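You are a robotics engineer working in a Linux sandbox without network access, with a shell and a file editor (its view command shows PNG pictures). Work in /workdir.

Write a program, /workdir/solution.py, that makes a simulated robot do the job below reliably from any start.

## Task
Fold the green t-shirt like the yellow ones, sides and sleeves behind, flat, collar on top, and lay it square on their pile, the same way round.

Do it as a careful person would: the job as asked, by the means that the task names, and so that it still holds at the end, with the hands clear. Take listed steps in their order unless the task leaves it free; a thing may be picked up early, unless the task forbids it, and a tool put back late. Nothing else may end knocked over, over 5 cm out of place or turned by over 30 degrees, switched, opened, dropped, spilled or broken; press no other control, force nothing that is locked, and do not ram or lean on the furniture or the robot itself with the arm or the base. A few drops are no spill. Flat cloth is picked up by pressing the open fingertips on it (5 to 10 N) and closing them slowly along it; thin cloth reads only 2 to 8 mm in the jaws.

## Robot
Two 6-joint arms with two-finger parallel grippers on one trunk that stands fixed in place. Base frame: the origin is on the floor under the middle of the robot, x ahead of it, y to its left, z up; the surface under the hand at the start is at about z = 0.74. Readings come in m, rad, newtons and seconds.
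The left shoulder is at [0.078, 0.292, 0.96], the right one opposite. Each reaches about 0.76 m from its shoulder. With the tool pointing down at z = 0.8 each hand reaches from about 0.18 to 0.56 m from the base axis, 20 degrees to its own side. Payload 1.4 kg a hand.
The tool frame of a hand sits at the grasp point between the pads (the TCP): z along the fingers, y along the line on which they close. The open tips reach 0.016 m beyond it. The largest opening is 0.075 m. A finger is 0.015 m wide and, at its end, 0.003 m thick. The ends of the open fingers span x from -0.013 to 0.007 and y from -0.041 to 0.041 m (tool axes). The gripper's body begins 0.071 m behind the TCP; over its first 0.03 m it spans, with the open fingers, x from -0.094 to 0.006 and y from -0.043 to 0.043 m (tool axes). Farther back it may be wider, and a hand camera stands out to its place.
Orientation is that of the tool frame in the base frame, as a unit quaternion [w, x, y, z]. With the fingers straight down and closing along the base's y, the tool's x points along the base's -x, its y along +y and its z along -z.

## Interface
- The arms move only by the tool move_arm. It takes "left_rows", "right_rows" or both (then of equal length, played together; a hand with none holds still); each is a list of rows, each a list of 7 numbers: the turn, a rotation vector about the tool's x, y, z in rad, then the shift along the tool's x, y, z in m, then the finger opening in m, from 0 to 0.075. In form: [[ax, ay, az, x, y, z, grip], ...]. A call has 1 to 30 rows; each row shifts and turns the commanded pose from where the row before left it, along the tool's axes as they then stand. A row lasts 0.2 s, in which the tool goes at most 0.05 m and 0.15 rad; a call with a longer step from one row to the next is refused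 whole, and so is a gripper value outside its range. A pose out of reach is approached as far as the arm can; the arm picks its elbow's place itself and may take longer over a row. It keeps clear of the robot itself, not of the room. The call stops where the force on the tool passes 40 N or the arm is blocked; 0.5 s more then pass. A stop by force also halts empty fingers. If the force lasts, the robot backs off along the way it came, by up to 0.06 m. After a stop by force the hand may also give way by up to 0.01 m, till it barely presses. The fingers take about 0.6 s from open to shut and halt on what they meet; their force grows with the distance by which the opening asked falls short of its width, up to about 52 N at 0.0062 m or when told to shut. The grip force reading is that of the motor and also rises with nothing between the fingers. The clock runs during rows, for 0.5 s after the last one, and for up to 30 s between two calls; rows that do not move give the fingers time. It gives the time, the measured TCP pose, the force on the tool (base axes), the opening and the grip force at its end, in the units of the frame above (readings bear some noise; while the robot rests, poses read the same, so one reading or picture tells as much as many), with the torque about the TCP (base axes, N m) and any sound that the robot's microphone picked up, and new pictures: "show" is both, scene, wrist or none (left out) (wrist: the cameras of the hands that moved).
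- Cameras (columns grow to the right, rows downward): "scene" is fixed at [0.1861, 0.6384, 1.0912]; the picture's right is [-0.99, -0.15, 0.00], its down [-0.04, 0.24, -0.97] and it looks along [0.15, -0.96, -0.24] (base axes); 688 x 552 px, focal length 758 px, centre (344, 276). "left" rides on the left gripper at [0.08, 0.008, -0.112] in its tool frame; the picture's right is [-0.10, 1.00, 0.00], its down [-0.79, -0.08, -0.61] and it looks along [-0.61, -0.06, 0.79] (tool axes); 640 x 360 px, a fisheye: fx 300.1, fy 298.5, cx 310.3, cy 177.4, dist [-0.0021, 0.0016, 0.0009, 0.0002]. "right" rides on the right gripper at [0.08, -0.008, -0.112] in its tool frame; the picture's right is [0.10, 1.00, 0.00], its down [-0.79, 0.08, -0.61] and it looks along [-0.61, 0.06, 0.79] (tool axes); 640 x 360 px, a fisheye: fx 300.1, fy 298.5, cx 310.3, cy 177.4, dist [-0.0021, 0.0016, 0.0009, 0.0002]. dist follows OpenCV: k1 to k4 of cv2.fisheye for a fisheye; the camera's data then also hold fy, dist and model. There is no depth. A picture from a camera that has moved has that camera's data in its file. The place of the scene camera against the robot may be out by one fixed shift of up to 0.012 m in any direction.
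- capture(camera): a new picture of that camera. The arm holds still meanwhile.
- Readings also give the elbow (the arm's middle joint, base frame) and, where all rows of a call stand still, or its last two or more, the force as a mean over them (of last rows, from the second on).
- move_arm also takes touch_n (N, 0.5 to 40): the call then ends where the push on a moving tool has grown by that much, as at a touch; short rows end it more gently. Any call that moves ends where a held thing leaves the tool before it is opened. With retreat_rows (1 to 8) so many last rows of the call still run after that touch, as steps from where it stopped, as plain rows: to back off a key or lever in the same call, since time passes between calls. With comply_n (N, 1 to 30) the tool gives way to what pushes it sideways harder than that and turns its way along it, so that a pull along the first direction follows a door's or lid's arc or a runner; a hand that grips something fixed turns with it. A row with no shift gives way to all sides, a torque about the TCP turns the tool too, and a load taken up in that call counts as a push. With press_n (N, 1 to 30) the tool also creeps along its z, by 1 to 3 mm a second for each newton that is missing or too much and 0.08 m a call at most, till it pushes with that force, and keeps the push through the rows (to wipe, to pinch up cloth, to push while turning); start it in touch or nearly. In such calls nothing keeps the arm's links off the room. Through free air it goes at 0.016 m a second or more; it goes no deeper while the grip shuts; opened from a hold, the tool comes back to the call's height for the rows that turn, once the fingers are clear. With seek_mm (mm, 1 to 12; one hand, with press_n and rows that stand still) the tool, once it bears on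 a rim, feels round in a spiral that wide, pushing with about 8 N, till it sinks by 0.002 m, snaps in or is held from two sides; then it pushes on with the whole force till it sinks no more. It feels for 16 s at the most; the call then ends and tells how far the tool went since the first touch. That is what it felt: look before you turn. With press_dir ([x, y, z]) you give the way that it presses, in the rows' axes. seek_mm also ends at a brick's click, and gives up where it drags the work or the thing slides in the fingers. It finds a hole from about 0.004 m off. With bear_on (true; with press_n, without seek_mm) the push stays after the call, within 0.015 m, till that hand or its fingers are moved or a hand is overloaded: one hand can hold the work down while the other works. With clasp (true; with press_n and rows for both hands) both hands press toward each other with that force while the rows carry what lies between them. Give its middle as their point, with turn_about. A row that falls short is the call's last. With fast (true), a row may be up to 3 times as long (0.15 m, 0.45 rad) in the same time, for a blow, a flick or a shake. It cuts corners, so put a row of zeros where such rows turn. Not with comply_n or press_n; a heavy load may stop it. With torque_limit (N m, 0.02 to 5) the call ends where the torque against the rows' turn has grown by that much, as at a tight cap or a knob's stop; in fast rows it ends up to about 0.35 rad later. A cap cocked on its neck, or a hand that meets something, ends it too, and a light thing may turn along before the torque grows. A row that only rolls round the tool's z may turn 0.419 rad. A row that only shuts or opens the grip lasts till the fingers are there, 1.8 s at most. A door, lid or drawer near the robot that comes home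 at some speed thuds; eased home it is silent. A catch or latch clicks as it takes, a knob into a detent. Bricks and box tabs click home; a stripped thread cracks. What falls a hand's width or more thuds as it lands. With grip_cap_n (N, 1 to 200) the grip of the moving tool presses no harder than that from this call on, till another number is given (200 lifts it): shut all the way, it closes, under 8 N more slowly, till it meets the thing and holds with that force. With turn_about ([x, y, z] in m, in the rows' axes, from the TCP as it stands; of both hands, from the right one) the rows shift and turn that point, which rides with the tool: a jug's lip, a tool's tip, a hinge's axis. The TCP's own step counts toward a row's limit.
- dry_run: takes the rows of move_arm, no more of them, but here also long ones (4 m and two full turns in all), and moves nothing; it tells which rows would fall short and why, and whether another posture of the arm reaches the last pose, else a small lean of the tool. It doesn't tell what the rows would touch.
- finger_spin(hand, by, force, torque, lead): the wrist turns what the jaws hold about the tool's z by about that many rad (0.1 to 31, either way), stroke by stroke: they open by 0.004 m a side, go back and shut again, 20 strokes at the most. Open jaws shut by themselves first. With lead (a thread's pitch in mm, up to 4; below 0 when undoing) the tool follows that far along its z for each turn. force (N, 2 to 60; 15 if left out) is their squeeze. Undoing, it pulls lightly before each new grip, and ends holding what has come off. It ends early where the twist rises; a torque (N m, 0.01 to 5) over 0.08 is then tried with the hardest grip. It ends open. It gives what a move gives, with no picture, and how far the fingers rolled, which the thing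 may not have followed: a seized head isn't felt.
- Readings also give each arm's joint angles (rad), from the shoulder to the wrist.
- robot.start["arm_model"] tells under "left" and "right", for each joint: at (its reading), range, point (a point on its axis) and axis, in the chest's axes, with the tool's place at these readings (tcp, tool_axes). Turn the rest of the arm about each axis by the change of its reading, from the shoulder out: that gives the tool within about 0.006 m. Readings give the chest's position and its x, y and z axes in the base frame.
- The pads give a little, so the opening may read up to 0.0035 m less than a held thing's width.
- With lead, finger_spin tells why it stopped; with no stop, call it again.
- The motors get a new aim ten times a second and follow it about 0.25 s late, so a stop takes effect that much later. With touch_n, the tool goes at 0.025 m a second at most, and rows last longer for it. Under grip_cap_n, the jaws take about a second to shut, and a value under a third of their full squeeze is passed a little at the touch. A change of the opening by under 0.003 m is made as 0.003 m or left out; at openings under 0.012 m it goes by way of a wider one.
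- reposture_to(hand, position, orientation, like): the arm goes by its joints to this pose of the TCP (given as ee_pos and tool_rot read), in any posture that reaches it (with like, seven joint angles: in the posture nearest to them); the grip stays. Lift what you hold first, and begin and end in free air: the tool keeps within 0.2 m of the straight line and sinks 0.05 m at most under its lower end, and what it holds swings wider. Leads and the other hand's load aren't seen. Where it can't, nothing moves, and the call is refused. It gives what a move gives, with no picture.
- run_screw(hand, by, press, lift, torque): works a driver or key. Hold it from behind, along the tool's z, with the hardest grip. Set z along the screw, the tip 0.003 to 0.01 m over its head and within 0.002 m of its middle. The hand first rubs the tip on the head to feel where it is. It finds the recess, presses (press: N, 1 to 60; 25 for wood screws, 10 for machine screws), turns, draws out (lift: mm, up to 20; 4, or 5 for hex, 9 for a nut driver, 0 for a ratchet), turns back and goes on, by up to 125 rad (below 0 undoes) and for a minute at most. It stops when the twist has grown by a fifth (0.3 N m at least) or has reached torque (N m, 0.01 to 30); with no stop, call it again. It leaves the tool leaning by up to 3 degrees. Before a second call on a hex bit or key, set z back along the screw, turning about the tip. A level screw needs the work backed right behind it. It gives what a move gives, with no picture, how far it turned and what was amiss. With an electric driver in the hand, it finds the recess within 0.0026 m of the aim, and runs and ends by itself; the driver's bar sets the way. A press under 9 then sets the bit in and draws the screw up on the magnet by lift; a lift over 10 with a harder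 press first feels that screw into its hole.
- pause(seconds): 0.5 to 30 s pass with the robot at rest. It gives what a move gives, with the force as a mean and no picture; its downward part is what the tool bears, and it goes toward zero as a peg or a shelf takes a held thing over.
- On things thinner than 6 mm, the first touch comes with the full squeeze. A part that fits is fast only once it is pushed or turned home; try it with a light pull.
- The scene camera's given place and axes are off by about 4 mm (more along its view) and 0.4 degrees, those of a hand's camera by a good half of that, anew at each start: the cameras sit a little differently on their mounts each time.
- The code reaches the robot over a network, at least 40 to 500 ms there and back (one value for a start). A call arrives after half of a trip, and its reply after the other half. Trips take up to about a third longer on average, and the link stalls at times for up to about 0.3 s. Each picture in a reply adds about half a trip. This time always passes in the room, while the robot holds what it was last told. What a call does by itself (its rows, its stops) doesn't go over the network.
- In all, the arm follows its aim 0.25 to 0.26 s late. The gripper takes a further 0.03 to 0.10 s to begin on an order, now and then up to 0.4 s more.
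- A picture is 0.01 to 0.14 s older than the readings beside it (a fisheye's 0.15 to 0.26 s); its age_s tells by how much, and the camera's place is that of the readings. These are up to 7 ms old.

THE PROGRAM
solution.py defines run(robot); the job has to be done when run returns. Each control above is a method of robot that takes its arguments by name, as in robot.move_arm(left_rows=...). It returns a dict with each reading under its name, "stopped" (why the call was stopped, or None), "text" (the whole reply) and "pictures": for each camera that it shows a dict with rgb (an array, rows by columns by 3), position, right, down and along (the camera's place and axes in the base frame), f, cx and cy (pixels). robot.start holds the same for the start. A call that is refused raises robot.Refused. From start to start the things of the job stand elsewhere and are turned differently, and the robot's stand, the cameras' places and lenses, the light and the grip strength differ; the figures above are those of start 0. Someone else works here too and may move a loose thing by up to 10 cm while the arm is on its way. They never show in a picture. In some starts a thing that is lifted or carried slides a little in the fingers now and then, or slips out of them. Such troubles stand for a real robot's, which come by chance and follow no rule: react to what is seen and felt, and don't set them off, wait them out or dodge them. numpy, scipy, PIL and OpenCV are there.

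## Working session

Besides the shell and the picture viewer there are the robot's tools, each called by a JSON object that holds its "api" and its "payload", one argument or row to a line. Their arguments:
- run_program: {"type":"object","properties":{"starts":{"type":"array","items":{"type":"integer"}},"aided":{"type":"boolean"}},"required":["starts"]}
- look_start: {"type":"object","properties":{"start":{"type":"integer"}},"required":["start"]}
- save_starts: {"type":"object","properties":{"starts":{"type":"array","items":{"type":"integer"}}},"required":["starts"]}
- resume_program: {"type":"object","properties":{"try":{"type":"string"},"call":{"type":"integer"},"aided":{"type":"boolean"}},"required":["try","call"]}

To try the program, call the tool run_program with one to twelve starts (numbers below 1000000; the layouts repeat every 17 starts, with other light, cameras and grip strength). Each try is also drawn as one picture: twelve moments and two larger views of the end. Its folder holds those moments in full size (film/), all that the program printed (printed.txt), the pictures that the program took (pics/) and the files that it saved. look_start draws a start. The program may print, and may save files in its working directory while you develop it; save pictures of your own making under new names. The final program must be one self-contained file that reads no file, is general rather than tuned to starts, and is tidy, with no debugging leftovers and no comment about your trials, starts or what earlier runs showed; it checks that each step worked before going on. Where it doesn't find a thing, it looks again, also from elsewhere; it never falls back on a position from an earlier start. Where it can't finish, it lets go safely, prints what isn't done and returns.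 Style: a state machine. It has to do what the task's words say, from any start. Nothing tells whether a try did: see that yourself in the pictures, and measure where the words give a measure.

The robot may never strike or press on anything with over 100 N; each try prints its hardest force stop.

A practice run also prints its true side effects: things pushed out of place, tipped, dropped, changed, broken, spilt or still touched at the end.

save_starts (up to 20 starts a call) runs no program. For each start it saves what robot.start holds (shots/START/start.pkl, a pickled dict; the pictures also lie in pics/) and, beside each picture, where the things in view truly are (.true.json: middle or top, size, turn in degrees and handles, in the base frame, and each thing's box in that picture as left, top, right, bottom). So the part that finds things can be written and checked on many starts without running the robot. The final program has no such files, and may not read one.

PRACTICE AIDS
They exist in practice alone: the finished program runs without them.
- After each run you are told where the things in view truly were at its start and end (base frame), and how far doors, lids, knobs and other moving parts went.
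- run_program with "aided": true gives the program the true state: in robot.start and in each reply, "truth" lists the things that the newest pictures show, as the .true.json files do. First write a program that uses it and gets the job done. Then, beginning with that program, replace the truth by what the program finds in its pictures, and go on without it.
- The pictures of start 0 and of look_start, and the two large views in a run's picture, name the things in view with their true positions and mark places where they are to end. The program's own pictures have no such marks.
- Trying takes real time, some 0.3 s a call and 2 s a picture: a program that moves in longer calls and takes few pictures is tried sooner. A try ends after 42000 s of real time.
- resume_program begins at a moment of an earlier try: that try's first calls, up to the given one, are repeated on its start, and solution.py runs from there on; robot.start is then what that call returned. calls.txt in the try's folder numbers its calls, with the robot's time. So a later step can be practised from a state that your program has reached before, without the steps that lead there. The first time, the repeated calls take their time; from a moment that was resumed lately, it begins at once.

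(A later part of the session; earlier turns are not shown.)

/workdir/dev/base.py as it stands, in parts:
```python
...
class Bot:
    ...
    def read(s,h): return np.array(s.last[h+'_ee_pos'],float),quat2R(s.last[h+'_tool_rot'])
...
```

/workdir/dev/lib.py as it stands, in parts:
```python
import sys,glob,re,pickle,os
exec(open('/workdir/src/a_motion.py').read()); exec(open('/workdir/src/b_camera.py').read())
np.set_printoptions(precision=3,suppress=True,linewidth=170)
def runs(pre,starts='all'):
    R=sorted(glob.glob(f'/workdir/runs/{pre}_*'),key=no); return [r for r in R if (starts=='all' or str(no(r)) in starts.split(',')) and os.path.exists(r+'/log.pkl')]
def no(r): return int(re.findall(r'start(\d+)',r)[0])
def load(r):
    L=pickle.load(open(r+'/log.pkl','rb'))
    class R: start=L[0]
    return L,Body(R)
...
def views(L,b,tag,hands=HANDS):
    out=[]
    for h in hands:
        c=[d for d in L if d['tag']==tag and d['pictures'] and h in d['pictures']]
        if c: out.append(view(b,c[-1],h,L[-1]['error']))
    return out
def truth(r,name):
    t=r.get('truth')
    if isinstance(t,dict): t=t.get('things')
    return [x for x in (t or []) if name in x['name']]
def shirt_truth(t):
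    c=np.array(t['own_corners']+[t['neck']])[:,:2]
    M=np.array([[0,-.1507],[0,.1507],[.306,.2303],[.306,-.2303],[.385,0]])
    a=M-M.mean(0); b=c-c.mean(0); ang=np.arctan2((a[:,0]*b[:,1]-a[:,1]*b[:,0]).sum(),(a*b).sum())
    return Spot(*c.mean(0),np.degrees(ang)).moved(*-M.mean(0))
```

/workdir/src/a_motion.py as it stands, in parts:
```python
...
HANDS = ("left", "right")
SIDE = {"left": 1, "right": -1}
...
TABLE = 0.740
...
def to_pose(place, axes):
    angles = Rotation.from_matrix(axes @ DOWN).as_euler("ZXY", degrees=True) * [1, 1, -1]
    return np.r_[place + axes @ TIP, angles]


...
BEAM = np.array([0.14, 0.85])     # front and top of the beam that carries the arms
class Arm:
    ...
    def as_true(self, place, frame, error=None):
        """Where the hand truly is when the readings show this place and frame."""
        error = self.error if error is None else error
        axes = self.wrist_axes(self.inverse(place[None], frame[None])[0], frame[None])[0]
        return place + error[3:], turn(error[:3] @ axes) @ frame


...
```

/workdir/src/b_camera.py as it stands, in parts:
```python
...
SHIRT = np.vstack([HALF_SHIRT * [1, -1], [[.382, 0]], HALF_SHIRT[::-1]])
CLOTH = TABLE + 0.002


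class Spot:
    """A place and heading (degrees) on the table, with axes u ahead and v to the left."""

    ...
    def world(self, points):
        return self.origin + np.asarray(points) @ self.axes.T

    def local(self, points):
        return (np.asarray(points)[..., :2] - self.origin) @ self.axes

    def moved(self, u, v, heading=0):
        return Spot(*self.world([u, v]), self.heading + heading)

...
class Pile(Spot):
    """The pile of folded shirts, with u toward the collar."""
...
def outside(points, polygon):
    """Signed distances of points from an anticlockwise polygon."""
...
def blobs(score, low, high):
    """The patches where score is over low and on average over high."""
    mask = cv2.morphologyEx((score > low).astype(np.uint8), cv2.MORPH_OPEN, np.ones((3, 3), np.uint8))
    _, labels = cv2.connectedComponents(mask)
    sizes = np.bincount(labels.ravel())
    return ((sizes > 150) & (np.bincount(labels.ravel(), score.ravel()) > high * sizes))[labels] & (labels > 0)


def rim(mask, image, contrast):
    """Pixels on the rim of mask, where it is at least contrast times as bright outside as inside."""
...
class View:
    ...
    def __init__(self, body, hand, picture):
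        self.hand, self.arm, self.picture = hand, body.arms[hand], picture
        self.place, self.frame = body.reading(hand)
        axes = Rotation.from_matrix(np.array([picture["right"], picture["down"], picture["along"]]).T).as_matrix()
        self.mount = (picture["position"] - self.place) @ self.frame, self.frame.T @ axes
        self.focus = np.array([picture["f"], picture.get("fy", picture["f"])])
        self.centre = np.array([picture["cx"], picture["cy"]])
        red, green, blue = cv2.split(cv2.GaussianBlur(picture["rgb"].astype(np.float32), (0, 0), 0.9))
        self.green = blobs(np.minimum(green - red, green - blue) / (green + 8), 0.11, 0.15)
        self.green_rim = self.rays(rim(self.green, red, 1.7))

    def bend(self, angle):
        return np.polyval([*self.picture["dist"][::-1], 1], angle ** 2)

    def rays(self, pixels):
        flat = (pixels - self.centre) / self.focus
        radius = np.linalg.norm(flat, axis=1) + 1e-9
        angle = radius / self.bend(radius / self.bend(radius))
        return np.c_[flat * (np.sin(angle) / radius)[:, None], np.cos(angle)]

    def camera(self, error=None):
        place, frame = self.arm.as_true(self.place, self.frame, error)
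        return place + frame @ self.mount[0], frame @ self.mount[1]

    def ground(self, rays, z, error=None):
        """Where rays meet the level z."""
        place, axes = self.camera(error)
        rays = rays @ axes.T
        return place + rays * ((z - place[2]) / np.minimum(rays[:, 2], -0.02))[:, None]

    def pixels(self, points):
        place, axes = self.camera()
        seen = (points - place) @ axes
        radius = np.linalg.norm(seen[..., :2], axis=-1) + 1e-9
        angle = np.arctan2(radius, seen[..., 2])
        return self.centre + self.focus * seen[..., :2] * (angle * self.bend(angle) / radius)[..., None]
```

```bash
cd /workdir && cat > dev/c4.py <<'EOF'
exec(open('/workdir/dev/lib.py').read())
def res(S,v,e,R=None):
    P=v.ground(v.green_rim[::2],CLOTH,e); c=v.camera(e)[0]; t=np.linalg.norm(P-c,axis=1)
    return outside(S.local(P),SHIRT)/t/np.sqrt(t/(c[2]-CLOTH))*300
E=[]
for r in runs('009'):
    L,b=load(r); S=shirt_truth(truth(L[0],'green')[0])
    V=[v for t in sys.argv[1].split(',') for v in views(L,b,t)]; V=[v for v in V if len(v.green_rim)>20]
    def un(x): return S.moved(x[0]/100,x[1]/100,x[2]),{h:np.r_[x[3+3*i:6+3*i]*.05,0,0,0] for i,h in enumerate(HANDS)}
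    def f(x):
        T,e=un(x); return np.concatenate([res(T,v,e[v.hand]) for v in V]+[x[3:]*2])
    x=np.zeros(9)
    for fs in (8,2): x=least_squares(f,x,loss='cauchy',f_scale=fs).x
    T,e=un(x); out=[]
    for h in HANDS:
        for t in ('v2','v3','v4','v5'):
            v=views(L,b,t,[h])[0]
            if len(v.green_rim)<40: continue
            # where is the tip truly with respect to the shirt?
            def g(y): return np.r_[res(S,v,e[h]+y*np.r_[[.02]*3,[.004]*3]),y*1.5]
            y=least_squares(g,np.zeros(6),loss='cauchy',f_scale=2).x*np.r_[[.02]*3,[.004]*3]
            a=to_pose(*v.arm.as_true(v.place,v.frame,e[h]+y)); c=to_pose(*v.arm.as_true(v.place,v.frame,e[h]))
            d=np.r_[(S.local(a[:2])-T.local(c[:2]))*1000,(a[2]-c[2])*1000,a[3:]-c[3:]]*[1,SIDE[h],1,SIDE[h],SIDE[h],1]; E.append(np.r_[int(t[1]),d])
    print(no(r),np.round(x[:3]*[10,10,1],1),np.degrees(x[3:]*.05).round(1))
E=np.array(E)
for k in (2,3,4,5): print(k,E[E[:,0]==k,1:].mean(0).round(1),E[E[:,0]==k,1:].std(0).round(1))
EOF
OMP_NUM_THREADS=1 python dev/c4.py start,v0,v1
```

```text
1020 [ 0.3  0.5 -0.4] [ 2.3  0.1 -0.4  0.9  0.4  0.4]
1021 [-0.3 -2.7 -0.2] [ 1.   0.8 -0.9 -1.5  1.  -3.1]
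1022 [-1.4  0.2 -0.3] [ 1.7  1.3 -0.6  0.7  0.3  2.8]
1023 [ 2.  -3.6  0.6] [ 1.9 -0.3 -0.5 -1.8  0.6  3.8]
1025 [-5.2 -4.1  0.9] [ 3.6  0.5  0.1 -0.2  1.6  4. ]
1027 [-2.7  7.1 -0.3] [0.6 0.  1.  3.2 0.  0.6]
1028 [-1.7  2.2  0.4] [-2.2 -0.3 -0.1 -1.   1.  -2.9]
1029 [-4.6  6.2 -0.5] [ 4.  -0.1 -3.5  4.3  1.6 -5.8]
1030 [-2.8 -0.3 -0.4] [ 0.2  1.7  1.7  2.4 -1.3  1.6]
1031 [ 4.2 -3.   1.2] [ 1.9  3.7 -1.7 -2.8  0.5  1.9]
1034 [-12.4  -0.1  -0.3] [ 4.   2.2  1.9  7.1 -0.8  0.3]
1035 [ 1.8 -4.  -0.3] [ 3.6  1.9  0.6 -0.4 -1.7  1.3]
2 [ 1.3  1.1  2.1 -0.3  0.   0.7] [3.6 3.6 3.2 0.5 0.7 0.7]
3 [-1.1 -0.4 -0.8 -0.5 -0.4 -0.3] [5.  4.  2.  0.6 0.6 0.5]
4 [-4.1 -1.5 -4.6  0.5  0.4 -0.2] [3.9 4.1 4.2 1.  0.8 1. ]
5 [ 1.9  4.   0.3 -0.2  0.2 -0.5] [5.6 4.3 2.4 0.6 0.7 0.7]
```

```bash
cd /workdir
cat > dev/pl.py <<'EOF'
exec(open('/workdir/dev/lib.py').read())
ims=[]
for r in runs('009'):
    L,b=load(r); ys=[y for d in L for y in truth(d,'yellow') if y['centre'][2]>.76]; Q=Pile(*ys[0]['centre'][:2],ys[0]['yaw']+90)
    for t in ('v0','v6'):
        v=views(L,b,t,['right'])[0]; g=np.arange(.15,-.15,-.00125); U,V=np.meshgrid(g,g,indexing='ij'); P=np.dstack([Q.world(np.dstack([U,V])),U*0+.772]); px=v.pixels(P).astype(np.float32)
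        ims.append(cv2.remap(v.picture['rgb'],px[...,0],px[...,1],cv2.INTER_LINEAR))
print(ys[0])
cv2.imwrite('dev/v.png',np.vstack([np.hstack(ims[i:i+6]) for i in range(0,24,6)])[...,::-1])
EOF
OMP_NUM_THREADS=1 python dev/pl.py
```

```text
{'name': 'folded yellow t-shirt', 'centre': [0.39, -0.432, 0.77], 'size': [0.18, 0.199, 0.02], 'yaw': -53.0, 'tilt': 0, 'foot_top_z': [0.76, 0.781]}
```

View /workdir/dev/v.png

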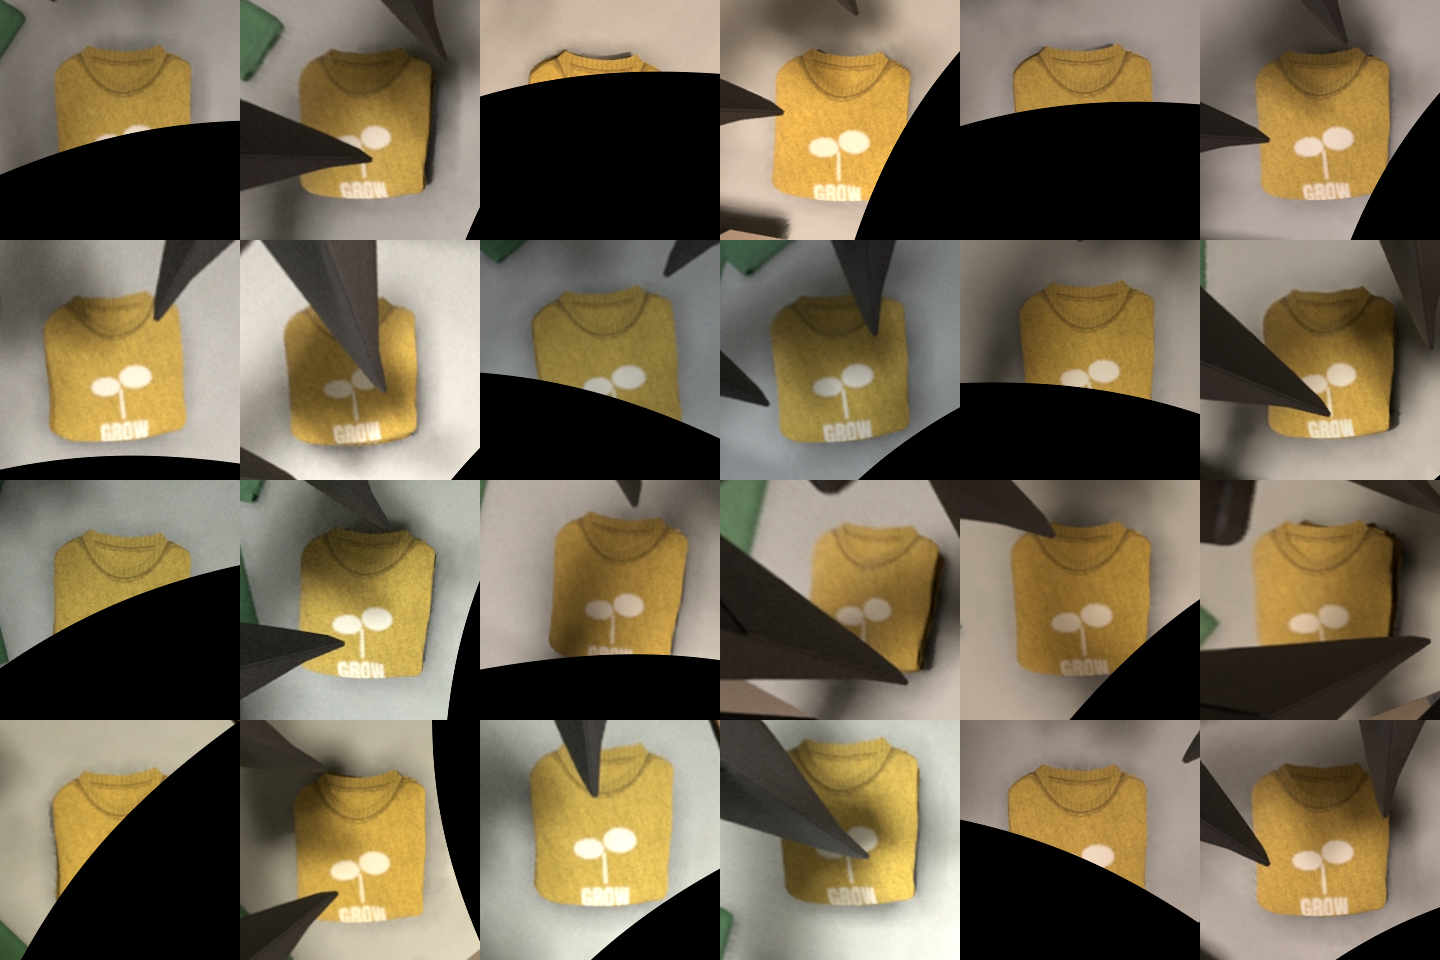

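```bash
cd /workdir && cat > dev/pl2.py <<'EOF'
exec(open('/workdir/dev/lib.py').read())
def res(S,v,e):
    P=v.ground(v.green_rim[::2],CLOTH,e); c=v.camera(e)[0]; t=np.linalg.norm(P-c,axis=1)
    return outside(S.local(P),SHIRT)/t/np.sqrt(t/(c[2]-CLOTH))*300
acc={}; ims=[]
for r in runs('009'):
    L,b=load(r); ys=[y for d in L for y in truth(d,'yellow') if y['centre'][2]>.76]; Q=Pile(*ys[0]['centre'][:2],ys[0]['yaw']+90); S=shirt_truth(truth(L[0],'green')[0])
    V=[views(L,b,t,['right'])[0] for t in ('start','v0','v1','v6')]; x=np.zeros(3)
    for fs in (8,2): x=least_squares(lambda x:np.concatenate([res(S,v,np.r_[x*.05,0,0,0]) for v in V if len(v.green_rim)]+[2*x]),x,loss='cauchy',f_scale=fs).x
    b.arms['right'].error=np.r_[x*.05,0,0,0]
    for t,v in zip(('start','v0','v6'),[V[0],V[1],V[3]]):
        g=np.arange(.125,-.125,-.0005); U,W=np.meshgrid(g,g,indexing='ij'); P=np.dstack([Q.world(np.dstack([U,W])),U*0+.772]); px=v.pixels(P).astype(np.float32)
        im=cv2.remap(v.picture['rgb'],px[...,0],px[...,1],cv2.INTER_LINEAR).astype(float); ok=(im.max(2)>85)
        a=acc.setdefault(t,[0,0]); a[0]=a[0]+im*ok[...,None]; a[1]=a[1]+ok[...,None]
    v=V[3]; R,G,B=cv2.split(cv2.GaussianBlur(v.picture['rgb'].astype(np.float32),(0,0),.9)); s1=(np.minimum(R,G)-B)/(G+8); s2=(np.minimum(R,G)-B-np.maximum(R-G,0)*.7)/(G+8)
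    ims.append(np.hstack([cv2.resize(x,(240,135)) for x in (v.picture['rgb'][...,::-1],cv2.applyColorMap(np.clip(s1*400,0,255).astype(np.uint8),cv2.COLORMAP_JET),cv2.applyColorMap(np.clip(s2*400,0,255).astype(np.uint8),cv2.COLORMAP_JET))]))
out=[]
for t,a in acc.items():
    im=(a[0]/np.maximum(a[1],1)).astype(np.uint8)[...,::-1].copy()
    for k in range(10,500,40): im[k,::4]=0; im[::4,k]=0
    out.append(im)
cv2.imwrite('dev/v.png',np.hstack(out)); cv2.imwrite('dev/v1.png',np.vstack([np.hstack(ims[i:i+2]) for i in range(0,12,2)]))
EOF
OMP_NUM_THREADS=1 python dev/pl2.py
```

```text
(no output)
```

View /workdir/dev/v.png

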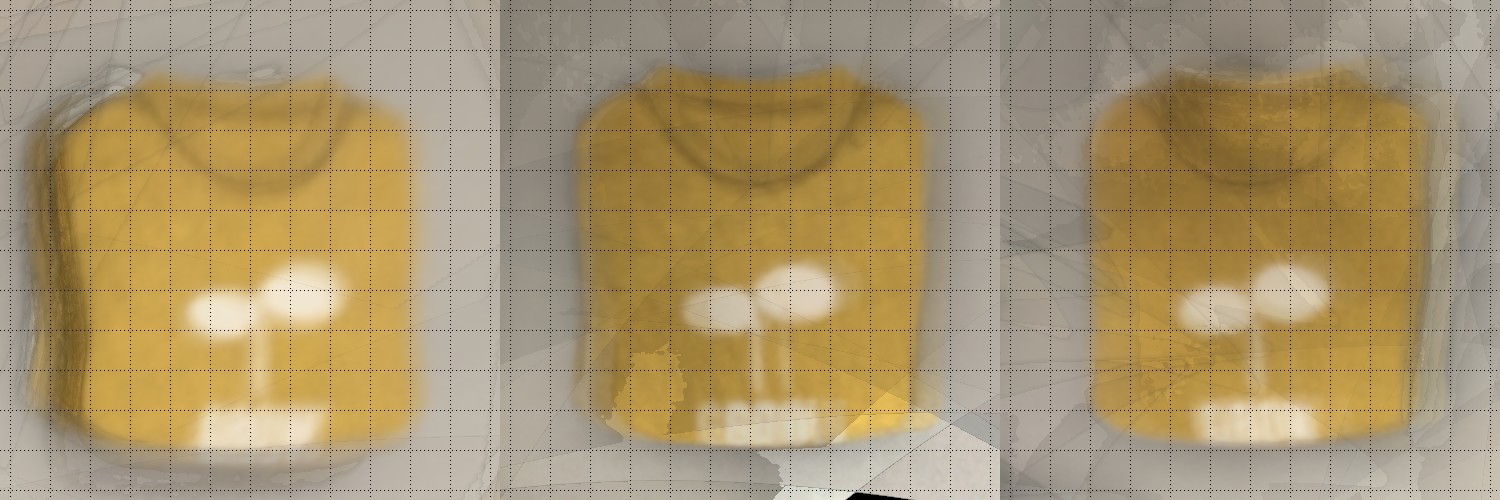

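View /workdir/dev/v1.png

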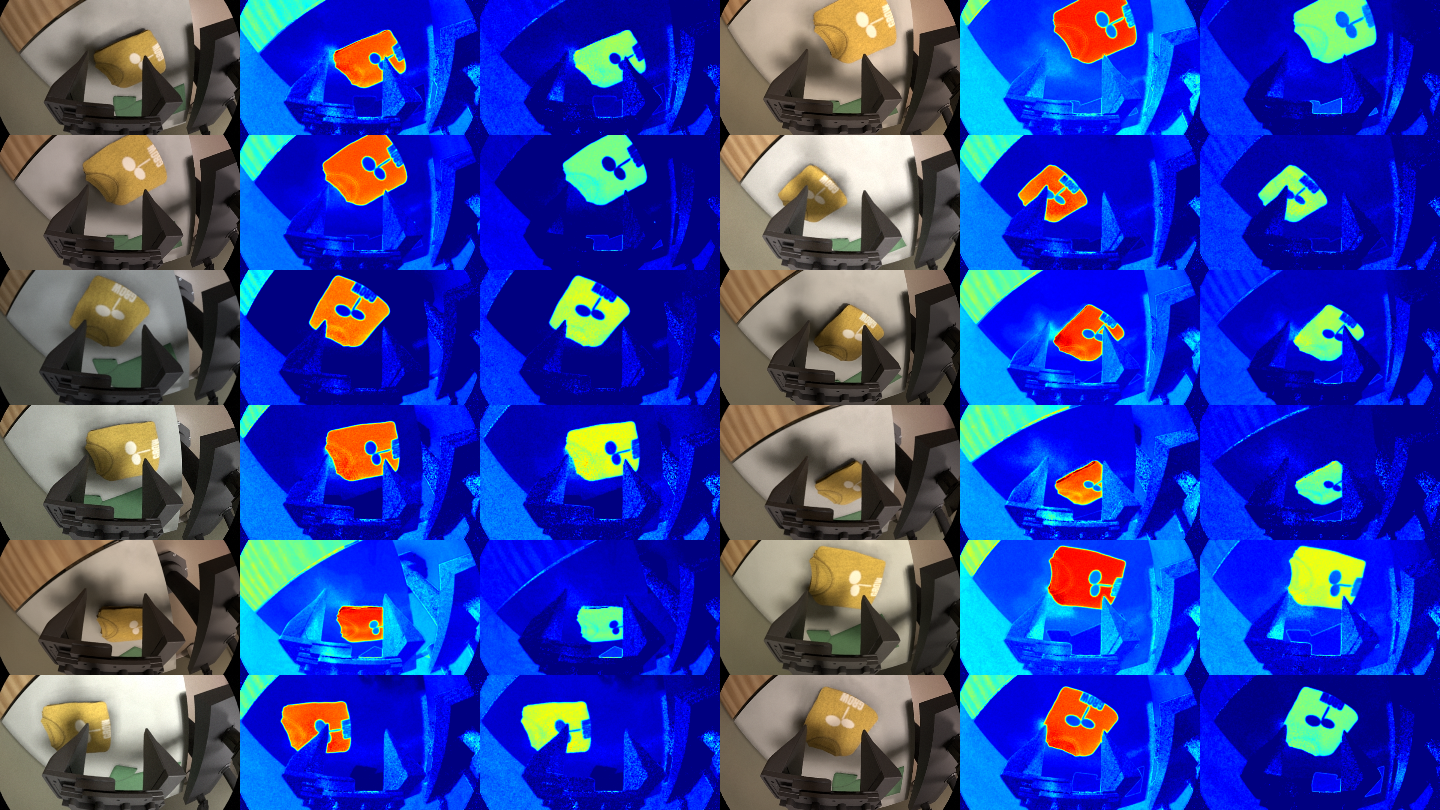

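```bash
cd /workdir && ls runs | grep 008 && cut -c1-210 runs/008_start206/say.txt | head -60; cat dev/fake.py; cat dev/top.py
```

```text
008_start206
008_start227
008_start253
008_start259
008_start272
008_start292
008_start307
008_start339
008_start345
008_start364
008_start383
008_start401
1 survey n=6 t=2.0 rt=5 | l [372,58,961,-9,-2,4] d[2,-2,1] F[-3,2,-1] w=74.9/0 | r [424,-399,957,8,-1,3] d[4,1,-3] F[-2,0,-1] w=74.9/0
5 look n=5 t=4.7 rt=18 | l [426,150,970,-78,9,0] d[-4,0,0] F[2,-2,1] w=74.9/0 | r [420,-151,969,79,-9,0] d[-10,-1,-1] F[0,0,-1] w=74.9/0
cal left [ 1.705  1.332 -0.654] [-0.778  0.309  4.8  ] [0.7, 2.0, 1.2]
cal right [0.53  0.454 2.528] [ 3.597 -0.676 -0.677] [1.5, 1.9, 2.2]
9 right over n=7 t=8.9 rt=35 | l [275,-142,773,2,1,0] d[-3,10,-1] F[-1,1,0] w=26.5/0 | r [546,-201,781,-20,-1,6] d[1,-2,7] F[-4,-1,1] w=26.3/0
10 right near n=2 t=9.9 rt=51 | l [277,-152,754,6,1,0] d[-1,1,0] F[-1,0,1] w=26.5/0 | r [545,-198,757,-23,0,5] d[-1,2,3] F[-1,0,1] w=26.3/0
11 right press n=6 t=11.8 rt=152 | l [275,-153,751,7,0,0] d[-2,0,-3] F[0,2,9] w=26.5/0 | r [546,-197,741,-23,0,5] d[0,2,-13] F[0,0,6] w=26.3/0
12 right shut n=1 t=13.4 rt=277 | l [273,-150,751,7,1,-1] d[-4,2,4] F[3,-2,12] w=3.1/54 | r [548,-195,741,-23,1,5] d[0,5,4] F[-4,-1,7] w=1.8/54
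13 right fold n=13 t=16.8 rt=504 | l [261,-65,754,-2,17,-4] d[-6,-4,0] F[2,-4,6] w=2.9/54 | r [527,35,762,20,24,21] d[1,-3,4] F[1,0,1] w=1.8/54
14 right open n=1 t=18.0 rt=581 | l [260,-59,755,-3,18,-4] d[-6,1,1] F[1,-4,6] w=19.8/0 | r [530,39,762,21,25,23] d[4,0,4] F[-2,-3,-1] w=19.8/0
15 right off n=4 t=19.0 rt=668 | l [260,-58,755,-4,17,-4] d[-1,-27,-46] F[2,-4,6] w=20.0/0 | r [523,52,764,22,26,24] d[3,-16,-41] F[5,1,-1] w=19.8/0
  STOP right off None ['left hand out of rea: row 1 (row 1: the arm would meet the other arm; short by 0.011 m and 0.035 rad)']
16 right done n=7 t=21.9 rt=815 | l [431,149,970,-77,11,0] d[1,-1,0] F[2,-2,1] w=74.9/0 | r [431,-139,966,76,-10,3] d[1,10,-4] F[3,2,1] w=74.9/0
RES right done 0.765 0.8 [[-4,-43,16],[0,146,2],[306,218,2],[291,40,15],[377,-15,2]]
20 left over n=8 t=26.1 rt=833 | l [502,231,776,34,0,4] d[5,-1,2] F[1,1,0] w=26.0/0 | r [255,125,770,9,-1,-9] d[4,-10,-3] F[1,2,0] w=26.5/0
21 left near n=2 t=27.3 rt=842 | l [499,232,756,36,0,4] d[1,-2,2] F[0,0,1] w=26.0/0 | r [247,131,755,9,0,-9] d[-1,-4,1] F[-1,-3,0] w=26.5/0
22 left press n=6 t=29.1 rt=911 | l [499,231,745,36,0,4] d[1,-2,-9] F[-3,2,10] w=25.7/0 | r [245,131,746,8,0,-10] d[-3,-4,-8] F[4,1,10] w=26.5/0
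23 left shut n=1 t=30.3 rt=979 | l [503,227,746,36,-1,4] d[4,-6,4] F[-1,1,9] w=2.3/54 | r [243,128,746,8,-1,-10] d[-2,-6,5] F[4,2,11] w=2.3/54
24 left fold n=13 t=33.8 rt=1179 | l [527,-4,760,-10,-23,16] d[-4,0,2] F[0,0,4] w=2.3/54 | r [254,42,754,23,-21,-8] d[-2,-1,0] F[0,-1,1] w=2.1/54
25 left open n=1 t=35.0 rt=1263 | l [529,-11,761,-11,-25,18] d[-2,-6,3] F[-3,1,6] w=20.3/0 | r [254,40,754,24,-21,-9] d[-2,-3,0] F[-2,-4,3] w=20.0/0
26 left off n=4 t=36.7 rt=1358 | l [532,-35,802,-10,-26,23] d[-2,-1,-4] F[4,-2,-1] w=20.3/0 | r [257,13,796,24,-20,-8] d[-3,0,-6] F[-1,1,-2] w=20.3/0
27 left done n=7 t=39.4 rt=1367 | l [434,142,967,-76,11,3] d[4,-8,-3] F[2,-1,0] w=74.6/0 | r [424,-156,966,75,-10,-1] d[-6,-6,-4] F[2,1,1] w=74.9/0
RES left done 0.764 0.54 [[-11,-49,16],[-2,26,14],[297,-53,12],[283,41,13],[369,-10,2]]
31 half over n=7 t=43.2 rt=1382 | l [229,73,775,-84,0,31] d[10,12,1] F[2,0,-2] w=32.0/0 | r [230,-116,772,97,2,33] d[-8,-12,-2] F[2,0,-2] w=32.0/0
  STOP half over None ["left hand out of rea: row 7 (row 7: the arm would meet the robot's body; short by 0.02 m and 0.035 rad)"]
  TRAVEL failed half over
32 half over n=1 t=44.1 rt=1386 | l [223,57,777,-84,1,36] d[3,-3,2] F[0,1,1] w=32.0/0 | r [243,-96,777,98,-2,36] d[5,6,2] F[-1,-1,1] w=32.0/0
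33 half near n=2 t=45.2 rt=1411 | l [220,46,761,-84,0,36] d[-1,-2,3] F[0,2,1] w=32.0/0 | r [236,-85,760,98,-1,37] d[0,6,2] F[0,0,0] w=32.0/0
34 half press n=6 t=47.1 rt=1507 | l [223,39,758,-83,0,37] d[3,-10,-1] F[-1,2,4] w=32.0/0 | r [237,-79,755,98,-1,37] d[1,12,-4] F[-1,-1,1] w=32.0/0
35 half shut n=1 t=48.3 rt=1571 | l [224,38,758,-83,0,37] d[3,-4,8] F[0,1,2] w=1.8/54 | r [238,-78,755,98,-1,37] d[2,4,8] F[1,-1,1] w=0.0/41
36 half fold n=18 t=52.7 rt=1810 | l [580,79,778,-82,7,37] d[-1,2,6] F[-4,1,1] w=1.8/54 | r [594,-27,789,97,-11,38] d[1,10,17] F[-4,0,0] w=0.0/41
37 half open n=1 t=54.0 rt=1879 | l [582,78,779,-83,8,37] d[2,1,7] F[-4,0,1] w=23.9/0 | r [596,-27,790,98,-12,38] d[2,10,17] F[-4,-1,0] w=23.9/0
38 half off n=4 t=55.6 rt=1941 | l [609,91,825,-82,9,37] d[4,1,3] F[1,0,-2] w=23.9/0 | r [619,-40,833,94,-19,39] d[0,4,10] F[5,3,-1] w=23.9/0
39 half done n=5 t=57.3 rt=1946 | l [438,145,976,-78,10,3] d[8,-4,6] F[2,0,-1] w=74.9/0 | r [438,-141,976,79,-11,4] d[8,8,6] F[2,1,1] w=74.9/0
RES half done 0.788 0.31 [[197,100,24],[355,-6,16],[303,-55,13],[305,41,7],[381,-22,2]]
RES half done 0.788 0.31 [[181,-67,13],[366,-98,3],[384,63,12],[175,94,4],[381,-22,2]]
PACK half done [0.514 0.025] -1.6 [0.22 0.19] 0.0077
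45 watch n=3 t=59.8 rt=1959 | l [439,255,863,-86,-2,25] d[-11,14,4] F[0,0,1] w=74.9/0 | r [356,-262,937,41,-1,3] d[-4,-11,7] F[2,0,0] w=74.9/0
46 pack over n=6 t=62.1 rt=1968 | r [416,12,793,87,0,14] d[8,-4,6] F[-2,-1,0] w=29.4/0
47 pack near n=2 t=63.2 rt=2010 | r [411,22,771,89,0,14] d[4,1,4] F[0,0,1] w=29.4/0
48 pack press n=6 t=65.1 rt=2096 | r [412,27,754,89,-1,14] d[4,6,-13] F[0,0,1] w=29.4/0
49 pack shut n=1 t=66.2 rt=2154 | r [413,27,754,89,-1,14] d[5,2,4] F[0,-2,2] w=0.0/42
50 carry0 n=4 t=67.8 rt=2212 | r [416,29,816,90,-22,15] d[-3,2,-4] F[2,2,0] w=0.0/41
52 carry1 n=10 t=71.0 rt=2223 | r [480,-4,1000,81,-17,18] d[6,0,3] F[-2,-2,-2] w=0.0/41
54 carry2 n=22 t=76.6 rt=2239 | r [484,-439,995,-80,12,14] d[0,1,-2] F[-4,1,0] w=0.0/42
56 carry3 n=7 t=79.0 rt=2248 | r [373,-451,920,-83,22,12] d[-3,4,-7] F[1,-1,0] w=0.0/42
58 carry4 n=9 t=81.9 rt=2258 | r [260,-464,790,-85,33,10] d[-1,7,-9] F[1,0,2] w=0.0/42
60 pack open n=1 t=83.4 rt=2263 | r [263,-466,791,-83,34,11] d[2,5,-8] F[-1,1,1] w=35.1/0
61 pack off n=4 t=84.9 rt=2268 | r [245,-479,847,-81,26,12] d[7,-4,-5] F[0,0,-2] w=35.1/0
62 end n=6 t=86.8 rt=2273 | l [411,22,885,-92,1,36] d[-9,3,5] F[0,0,-1] w=74.9/0 | r [406,-449,963,6,-1,5] d[10,3,-7] F[-1,1,-1] w=74.9/0
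RES end 0.783 0.31 [[112,410,21],[310,352,4],[333,513,12],[115,552,5],[327,428,2]]
RES end 0.783 0.31 [[133,558,12],[302,445,16],[249,397,13],[253,494,7],[327,428,2]]
"""Kinematics-only stand-in for the robot, to catch errors before a real try."""
import sys,os,pickle,json,time,numpy as np
sys.path.insert(0,'/workdir')
from base import quat2R,rv,Rot,HANDS
class Fake:
    class Refused(Exception): pass
    def __init__(s,k):
        s.start=pickle.load(open(f'/workdir/shots/{k%17}/start.pkl','rb'))
        s.start['truth']=sum([json.load(open(f'/workdir/shots/{k%17}/pics/000_{c}.true.json'))['things'] for c in('right','left','scene')],[]); s.cur=dict(s.start)
    def move_arm(s,**kw):
        c=dict(s.cur)
        for h in HANDS:
            rows=kw.get(h+'_rows')
            if not rows: continue
            assert len(rows)<=30; json.dumps(rows)
            p=np.array(c[h+'_ee_pos']); R=quat2R(c[h+'_tool_rot'])
            for r in rows:
                assert np.linalg.norm(r[:3])<=0.15*(3 if kw.get('fast') else 1) and np.linalg.norm(r[3:6])<=0.05*(3 if kw.get('fast') else 1) and 0<=r[6]<=0.075,r
                p=p+R@r[3:6]; R=R@rv(r[:3])
            if 'press_n' in kw: p=p+R[:,2]*(0.742-(p+R[:,2]*0.016)[2])/R[2,2]
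            q=Rot.from_matrix(R).as_quat(); c[h+'_ee_pos']=list(p); c[h+'_tool_rot']=[q[3],*q[:3]]; c[h+'_gripper_width']=max(r[6],0.004); n=len(rows)
        c['time']+=0.2*n+0.8; s.cur=c; return c
    def capture(s,camera): return {'pictures':{camera:s.cur['pictures'][camera]},'truth':s.cur['truth'],'stopped':None}
    def pause(s,seconds): return s.cur
if __name__=='__main__':
    import solution as S
    # ideal cloth
    def slide(s,A,f=S.X.slide):
        f(s,A); G=S.Spot(min(A.origin[0],.24),np.clip(A.origin[1],0,.03),np.clip(A.heading,-3,3))
        if A.origin[0]<.265 and -.025<A.origin[1]<.05 and abs(A.heading)<7.5: G=A
        s.K=G.moved(.29,0); return G
    def twist(s,K,G,f=S.X.twist,**kw): s.K=G; return f(s,K,G,**kw)
    S.X.slide=slide; S.X.twist=twist; S.X.pack=lambda s,a:(s.K,.1,.09); S.aided_cal=lambda *a:None
    S.X.pts=lambda s,A,key='':np.array([[0,-.1507,0],[0,.1507,0],[.306,.2303,0],[.306,-.2303,0],[.385,0,0]])
    def bp(s,c,l,f=S.Body.plan):
        r=f(s,c,l); S.say('  PLAN',S.TAG[0],round(r[1],1)); return r
    S.Body.plan=bp; S.Spy.save=lambda s:None
    for k in map(int,sys.argv[1:]):
        d=f'/tmp/fake/start{k}'; os.makedirs(d,exist_ok=True); os.chdir(d); S._out=None; t=time.process_time()
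        f=Fake(k); S.run(f); T=open('say.txt').read().split('\n'); print(k,'t=%.0f cpu=%.0f'%(f.cur['time'],time.process_time()-t),[l for l in T if 'FAIL' in l or 'TRAVEL' in l][:3],' '.join(l.split()[-1] for l in T if 'PLAN' in l))
from lib import *
from PIL import Image
# usage: top.py cols run starts x0,x1,y0,y1,res tag[/z] ...   (merged top view of both hand cameras)
cols=int(sys.argv[1]); *box,res=map(float,sys.argv[4].split(',')); ims=[]
X,Y=np.meshgrid(np.arange(box[1],box[0],-res),np.arange(box[3],box[2],-res),indexing='ij')
for r in runs(sys.argv[2],sys.argv[3]):
    L,b=load(r)
    for a in sys.argv[5:]:
        tag,z=(a.split('/')+['0.748'])[:2]; P=np.stack([X,Y,X*0+float(z)],-1); im=np.zeros((*X.shape,3),np.uint8); best=np.full(X.shape,-9.)
        for v in views(L,b,tag):
            uv=v.pixels(P).astype(np.float32); rgb=v.picture['rgb']; i=cv2.remap(rgb,uv[...,0],uv[...,1],cv2.INTER_LINEAR)
            ok=cv2.erode(cv2.morphologyEx((v.green|(rgb[...,0]>105)).astype(np.uint8),cv2.MORPH_CLOSE,np.ones((7,7))),np.ones((5,5)))
            sc=cv2.remap(ok,uv[...,0],uv[...,1],cv2.INTER_NEAREST)-np.linalg.norm(P-v.camera()[0],axis=-1); m=sc>best; im[m]=i[m]; best[m]=sc[m]
        im=(255*(im/255)**0.75).astype(np.uint8); px=lambda x,y:(int((box[3]-y)/res),int((box[1]-x)/res))
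        for x in np.arange(0.1,0.8,0.05):
            for y in np.arange(-0.7,0.5,0.05): cv2.circle(im,px(x,y),0,(0,0,255),-1)
        cv2.putText(im,f'{no(r)} {tag}',(2,12),0,0.42,(255,0,255),1); ims.append(im)
ims+=[ims[0]*0]*(-len(ims)%cols)
M=np.vstack([np.hstack(ims[i:i+cols]) for i in range(0,len(ims),cols)]); Image.fromarray(M).save('/workdir/dev/'+os.environ.get('O','v')+'.png'); print(M.shape)
```

```bash
cd /workdir
python - <<'EOF'
s=open('src/b_camera.py').read()
s=s.replace('''CLOTH = TABLE + 0.002
''','''CLOTH = TABLE + 0.002
# The same for a folded shirt of the pile, from its middle.
HALF_FOLDED = np.array([[-.097, .02], [-.093, .055], [-.082, .08], [.06, .086], [.074, .075], [.08, .06], [.091, .047]])
FOLDED = np.vstack([HALF_FOLDED * [1, -1], [[.085, 0]], HALF_FOLDED[::-1]])
''')
s=s.replace('''        self.green_rim = self.rays(rim(self.green, red, 1.7))
''','''        self.green_rim = self.rays(rim(self.green, red, 1.7))
        self.yellow = blobs((np.minimum(red, green) - blue) / (green + 8), 0.3, 0.41)
        self.yellow_rim = self.rays(rim(self.yellow, blue, 1.25))
        self.bright = red > 0.45 * np.percentile(red, 95)
''')
s+='''
    def sample(self, mask, flat, z):
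        """The mask at the places flat on the level z."""
        pixels = self.pixels(np.concatenate([flat, flat[..., :1] * 0 + z], -1)).astype(np.float32)
        return cv2.remap(mask.astype(np.uint8), pixels[..., 0], pixels[..., 1], cv2.INTER_NEAREST) > 0

    def misfit(self, rays, z, spot, outline, error=None):
        """By about how many pixels rays miss an outline that lies at spot on the level z."""
        points, (place, _) = self.ground(rays, z, error), self.camera(error)
        reach = np.linalg.norm(points - place, axis=1)
        return outside(spot.local(points), outline) * self.focus[0] * np.sqrt((place[2] - z) / reach ** 3)


def search(views, colour, z, outline):
    """Rough places of an outline of this colour on the table, as (score, spot) for each heading, best first."""
    cell = 0.008
    flat = np.dstack(np.mgrid[-0.1:1.0:cell, -0.9:0.7:cell])
    votes, counts = 0, 0
    for view in views:
        mask = getattr(view, colour)
        weight = np.linalg.norm(np.dstack([flat, flat[..., 0] * 0 + z]) - view.camera()[0], axis=-1) ** -3
        yes, no = view.sample(mask, flat, z), view.sample(view.bright & ~mask, flat, z)
        votes, counts = votes + weight * yes - weight * no, counts + weight * (yes | no)
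    evidence, found = (votes / (counts + 1)).astype(np.float32), []
    middle = (outline.min(0) + outline.max(0)) / 2
    half = int(np.linalg.norm(outline - middle, axis=1).max() / cell) + 1
    for heading in range(-180, 180, 6):
        corners = Spot(0, 0, heading).world(outline - middle)[:, ::-1] / cell + half
        stencil = cv2.fillPoly(np.zeros((2 * half + 1,) * 2, np.float32), [np.round(corners).astype(np.int32)], 1)
        scores = cv2.filter2D(evidence, -1, stencil / stencil.sum())
        best = np.unravel_index(scores.argmax(), scores.shape)
        found.append((scores[best], Spot(*flat[best], heading).moved(*-middle)))
    return sorted(found, key=lambda item: -item[0])


def settle(residuals, count, scales=(12, 4, 1.5)):
    """Robust least squares from zero, ever less tolerant of outliers."""
    x = np.zeros(count)
    for scale in scales:
        x = least_squares(residuals, x, loss="cauchy", f_scale=scale, max_nfev=12, ftol=1e-3).x
    return x


def find_shirt(views):
    """The spread shirt's place. Its outline also tells the errors of the wrists, which are set here."""
    score, rough = search(views, "green", CLOTH, SHIRT)[0]
    views = [view for view in views if len(view.green_rim) > 20]
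    if score < 0.5 or {view.hand for view in views} != set(HANDS):
        return None

    def unpack(x):
        errors = {hand: np.r_[0.05 * x[3 + 3 * i:6 + 3 * i], 0, 0, 0] for i, hand in enumerate(HANDS)}
        return rough.moved(*x[:3] * [0.02, 0.02, 4]), errors

    def residuals(x):
        spot, errors = unpack(x)
        return np.concatenate([view.misfit(view.green_rim[::2], CLOTH, spot, SHIRT, errors[view.hand])
                               for view in views] + [2 * x[3:]])

    x = settle(residuals, 9)
    if np.median(abs(residuals(x))) > 2.5:
        return None
    spot, errors = unpack(x)
    for view in views:
        view.arm.error = errors[view.hand]
    return spot


def find_pile(views):
    """The pile's place. The outline and the print, which lies toward the fold, tell where the collar is."""
    z = TABLE + Pile.height - 0.01
    score, rough = search(views, "yellow", z, FOLDED)[0]
    views = [view for view in views if len(view.yellow_rim) > 20]
    if score < 0.4 or not views:
        return None
    view = min(views, key=lambda view: np.linalg.norm(view.camera()[0][:2] - rough.origin) - len(view.yellow_rim) / 400)
    fits = []
    for quarter in range(4):
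        def residuals(x):
            return view.misfit(view.yellow_rim, z, rough.moved(*x * [0.01, 0.01, 4] + [0, 0, 90 * quarter]), FOLDED)

        x = settle(residuals, 3)
        spot = rough.moved(*x * [0.01, 0.01, 4] + [0, 0, 90 * quarter])
        printed = view.sample(view.bright & ~view.yellow, spot.world(np.dstack(np.mgrid[-.08:-.01:.004, -.04:.04:.004])), z)
        fits.append((np.minimum(abs(residuals(x)), 6).mean() - 5 * printed.mean(), spot))
    spot = min(fits, key=lambda fit: fit[0])[1]
    return Pile(*spot.origin, (spot.heading + 180) % 360 - 180)
'''
open('src/b_camera.py','w').write(s)
EOF
cat > dev/c5.py <<'EOF'
exec(open('/workdir/dev/lib.py').read())
import time
for r in runs('009'):
    L,b=load(r); S=shirt_truth(truth(L[0],'green')[0]); ys=[y for d in L for y in truth(d,'yellow') if y['centre'][2]>.76]; Q=Pile(*ys[0]['centre'][:2],ys[0]['yaw']+90)
    t0=time.process_time(); V=[v for t in ('start','v0','v1') for v in views(L,b,t)]; t1=time.process_time()
    T=find_shirt(V); t2=time.process_time(); P=find_pile(V); t3=time.process_time(); P2=find_pile([view(b,[d for d in L if d['tag']=='v6'][-1],'right')])
    f=lambda A,B: None if B is None else np.r_[A.local(B.origin)*1000,B.heading-A.heading].round(1)
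    print(no(r),f(S,T),f(Q,P),f(Q,P2),'cpu %.1f %.1f %.1f'%(t1-t0,t2-t1,t3-t2),round(search(V,'green',CLOTH,SHIRT)[0][0],2),round(search(V,'yellow',.77,FOLDED)[0][0],2))
EOF
OMP_NUM_THREADS=1 python dev/c5.py
```

```text
1020 [ 0.   0.5 -0.4] [-1.2 -0.8  0.2] [-1.  -5.   0.1] cpu 0.1 0.6 0.4 0.9 0.68
1021 [-0.5 -2.6 -0.1] [ 3.7  2.8 -0.1] [ 0.1 -3.2  0.9] cpu 0.1 0.7 0.3 0.89 0.72
1022 [-1.6  0.5 -0.4] [-1.3  2.3 -0.5] [-0.9 -2.3 -1.1] cpu 0.1 0.6 0.3 0.87 0.7
1023 [ 1.8 -3.9  0.6] [0.4 0.8 1.2] [-1.   0.9 -1.4] cpu 0.1 1.0 0.5 0.9 0.67
1025 [-5.4 -4.4  0.9] [-0.1 -4.1  1.9] [ 1.6 -2.9  0.1] cpu 0.1 1.0 0.3 0.9 0.7
1027 [-3.   7.2 -0.4] [-1.6 -0.5  0.2] [-3.8 -4.3 -0.1] cpu 0.1 0.6 0.3 0.88 0.75
1028 [-1.8  2.3  0.3] [0.2 0.4 0.2] [ 0.9 -3.9 -1.1] cpu 0.1 1.0 0.4 0.9 0.66
1029 [-4.6  7.  -0.5] [-4.  -3.1 -1. ] [ -9.7 -12.2  -3.7] cpu 0.1 1.0 0.5 0.85 0.66
1030 [-3.  -0.6 -0.5] [ 0.5 -7.1 -1.6] [  6.9 -15.6  -5.2] cpu 0.1 1.0 0.4 0.84 0.72
1031 [ 4.5 -2.9  1.2] [ 2.9  5.3 -0.3] [ 5.6  4.8 -0.8] cpu 0.1 0.9 0.4 0.87 0.63
1034 [-12.   -1.   -0.2] [ -9.5 -11.9   0.1] [ -0.9 -20.7  -0.9] cpu 0.1 0.7 0.4 0.89 0.55
1035 [ 1.9 -3.7 -0.4] [-1.1 -3.6  0.3] [-0.5 -6.8 -0.6] cpu 0.1 0.6 0.3 0.86 0.76
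```

```bash
cd /workdir && python - <<'EOF'
s=open('src/b_camera.py').read()
s=s.replace('''def search(views, colour, z, outline):
    """Rough places of an outline of this colour on the table, as (score, spot) for each heading, best first."""''','''def search(views, colour, z, outline, headings=range(-180, 180, 6)):
    """The rough place of an outline of this colour on the table, and the share of it that is seen filled."""''')
s=s.replace("for heading in range(-180, 180, 6):\n        corners","for heading in headings:\n        corners")
s=s.replace('''found.append((scores[best], Spot(*flat[best], heading).moved(*-middle)))
    return sorted(found, key=lambda item: -item[0])''','''found.append((Spot(*flat[best], heading).moved(*-middle), scores[best]))
    return max(found, key=lambda item: item[1])''')
s=s.replace('score, rough = search(views, "green", CLOTH, SHIRT)[0]','rough, score = search(views, "green", CLOTH, SHIRT)').replace('score, rough = search(views, "yellow", z, FOLDED)[0]','rough, score = search(views, "yellow", z, FOLDED)')
s+='''

def rim_points(views, z):
    return np.vstack([view.ground(view.green_rim, z) for view in views])[:, :2]


def onto_rim(points, spot, window, reach):
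    """spot moved along its u onto the rim that runs across it within reach; None if none is seen."""
    local = spot.local(points)
    near = (abs(local) < [reach, window]).all(1)
    return spot.moved(np.median(local[near, 0]), 0) if near.sum() >= 3 else None


def fit_part(points, spot, outline, about, radius):
    """spot moved so that the part of the outline round the point about lies on the rim."""
    for scale in (0.01, 0.004, 0.002):
        pivot = spot.moved(*about)
        near = points[np.linalg.norm(points - pivot.origin, axis=1) < radius + 2 * scale]
        if len(near) < 12:
            return None

        def place(x):
            return pivot.moved(*x * [0.02, 0.02, 10]).moved(*-np.array(about))

        spot = place(settle(lambda x: np.r_[outside(place(x).local(near), outline) / scale, x], 3, [1]))
    return spot
'''
open('src/b_camera.py','w').write(s)
s=open('dev/c5.py').read().replace("[0][0],2)","[1],2)"); open('dev/c5.py','w').write(s)
EOF
cat > dev/k4.py <<'EOF'
exec(open('/workdir/dev/lib.py').read())
A,Bk,link0,X0=pickle.load(open('dev/probes2.pkl','rb'))
def balls(O,F,X,link): return O[:,link]+np.einsum('nkij,kj->nki',F[:,link],X[:,:3])
# body: corner points of the hand against a box
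for name,P in {'a':[[0.006,y,-.071] for y in(-.043,.043)]+[[-.094,y,-.071] for y in(-.043,.043)]+[[-.094,y,-.04] for y in(-.025,.025)]+[[x,y,.016] for y in(-.016,.016) for x in (-.013,.007)]+[[.09,0,-.1],[.095,0,-.12]]}.items():
    X=np.array(P); a=balls(Bk[0],Bk[1],X,np.zeros(len(X),int))
    for w in (0,1):
        s=(Bk[2]==1)&((Bk[3]>.05)==w); fr=(Bk[2]==0)&((Bk[3]>.05)==w)
        def g(b): return np.linalg.norm(np.maximum(a[...,::2]-b[:2],0),axis=-1).min(1)-b[2]
        b=least_squares(lambda b:g(b)[s],[.15,.83,.02]).x; print(w,b,np.percentile(g(b)[s],[0,5,25,50,75,95,100]),np.percentile(g(b)[fr],[0,5,50]))
        i=np.linalg.norm(np.maximum(a[...,::2]-b[:2],0),axis=-1).argmin(1)
        for j in range(len(X)):
            if (s&(i==j)).any(): print('   ',X[j],(s&(i==j)).sum(),np.percentile(g(b)[s&(i==j)],[0,50,100]))
EOF
OMP_NUM_THREADS=1 python dev/k4.py
```

```text
0 [ 0.184  0.876 -0.   ] [0. 0. 0. 0. 0. 0. 0.] [0. 0. 0.]
    [ 0.006 -0.043 -0.071] 52 [0. 0. 0.]
    [ 0.006  0.043 -0.071] 66 [0. 0. 0.]
    [-0.094 -0.043 -0.071] 26 [0. 0. 0.]
    [-0.094  0.043 -0.071] 21 [0. 0. 0.]
    [-0.094 -0.025 -0.04 ] 10 [0. 0. 0.]
    [-0.094  0.025 -0.04 ] 9 [0. 0. 0.]
    [-0.013 -0.016  0.016] 11 [0. 0. 0.]
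    [ 0.007 -0.016  0.016] 9 [0. 0. 0.]
    [-0.013  0.016  0.016] 6 [0. 0. 0.]
    [0.007 0.016 0.016] 2 [0. 0. 0.]
    [ 0.09  0.   -0.1 ] 51 [0. 0. 0.]
    [ 0.095  0.    -0.12 ] 25 [0. 0. 0.]
1 [ 0.208  0.878 -0.   ] [0. 0. 0. 0. 0. 0. 0.] [0. 0. 0.]
    [ 0.006 -0.043 -0.071] 83 [0. 0. 0.]
    [ 0.006  0.043 -0.071] 80 [0. 0. 0.]
    [-0.094 -0.043 -0.071] 33 [0. 0. 0.]
    [-0.094  0.043 -0.071] 31 [0. 0. 0.]
    [-0.094 -0.025 -0.04 ] 10 [0. 0. 0.]
    [-0.094  0.025 -0.04 ] 5 [0. 0. 0.]
    [-0.013 -0.016  0.016] 7 [0. 0. 0.]
    [ 0.007 -0.016  0.016] 4 [0. 0. 0.]
    [-0.013  0.016  0.016] 3 [0. 0. 0.]
    [ 0.09  0.   -0.1 ] 46 [0. 0. 0.]
```

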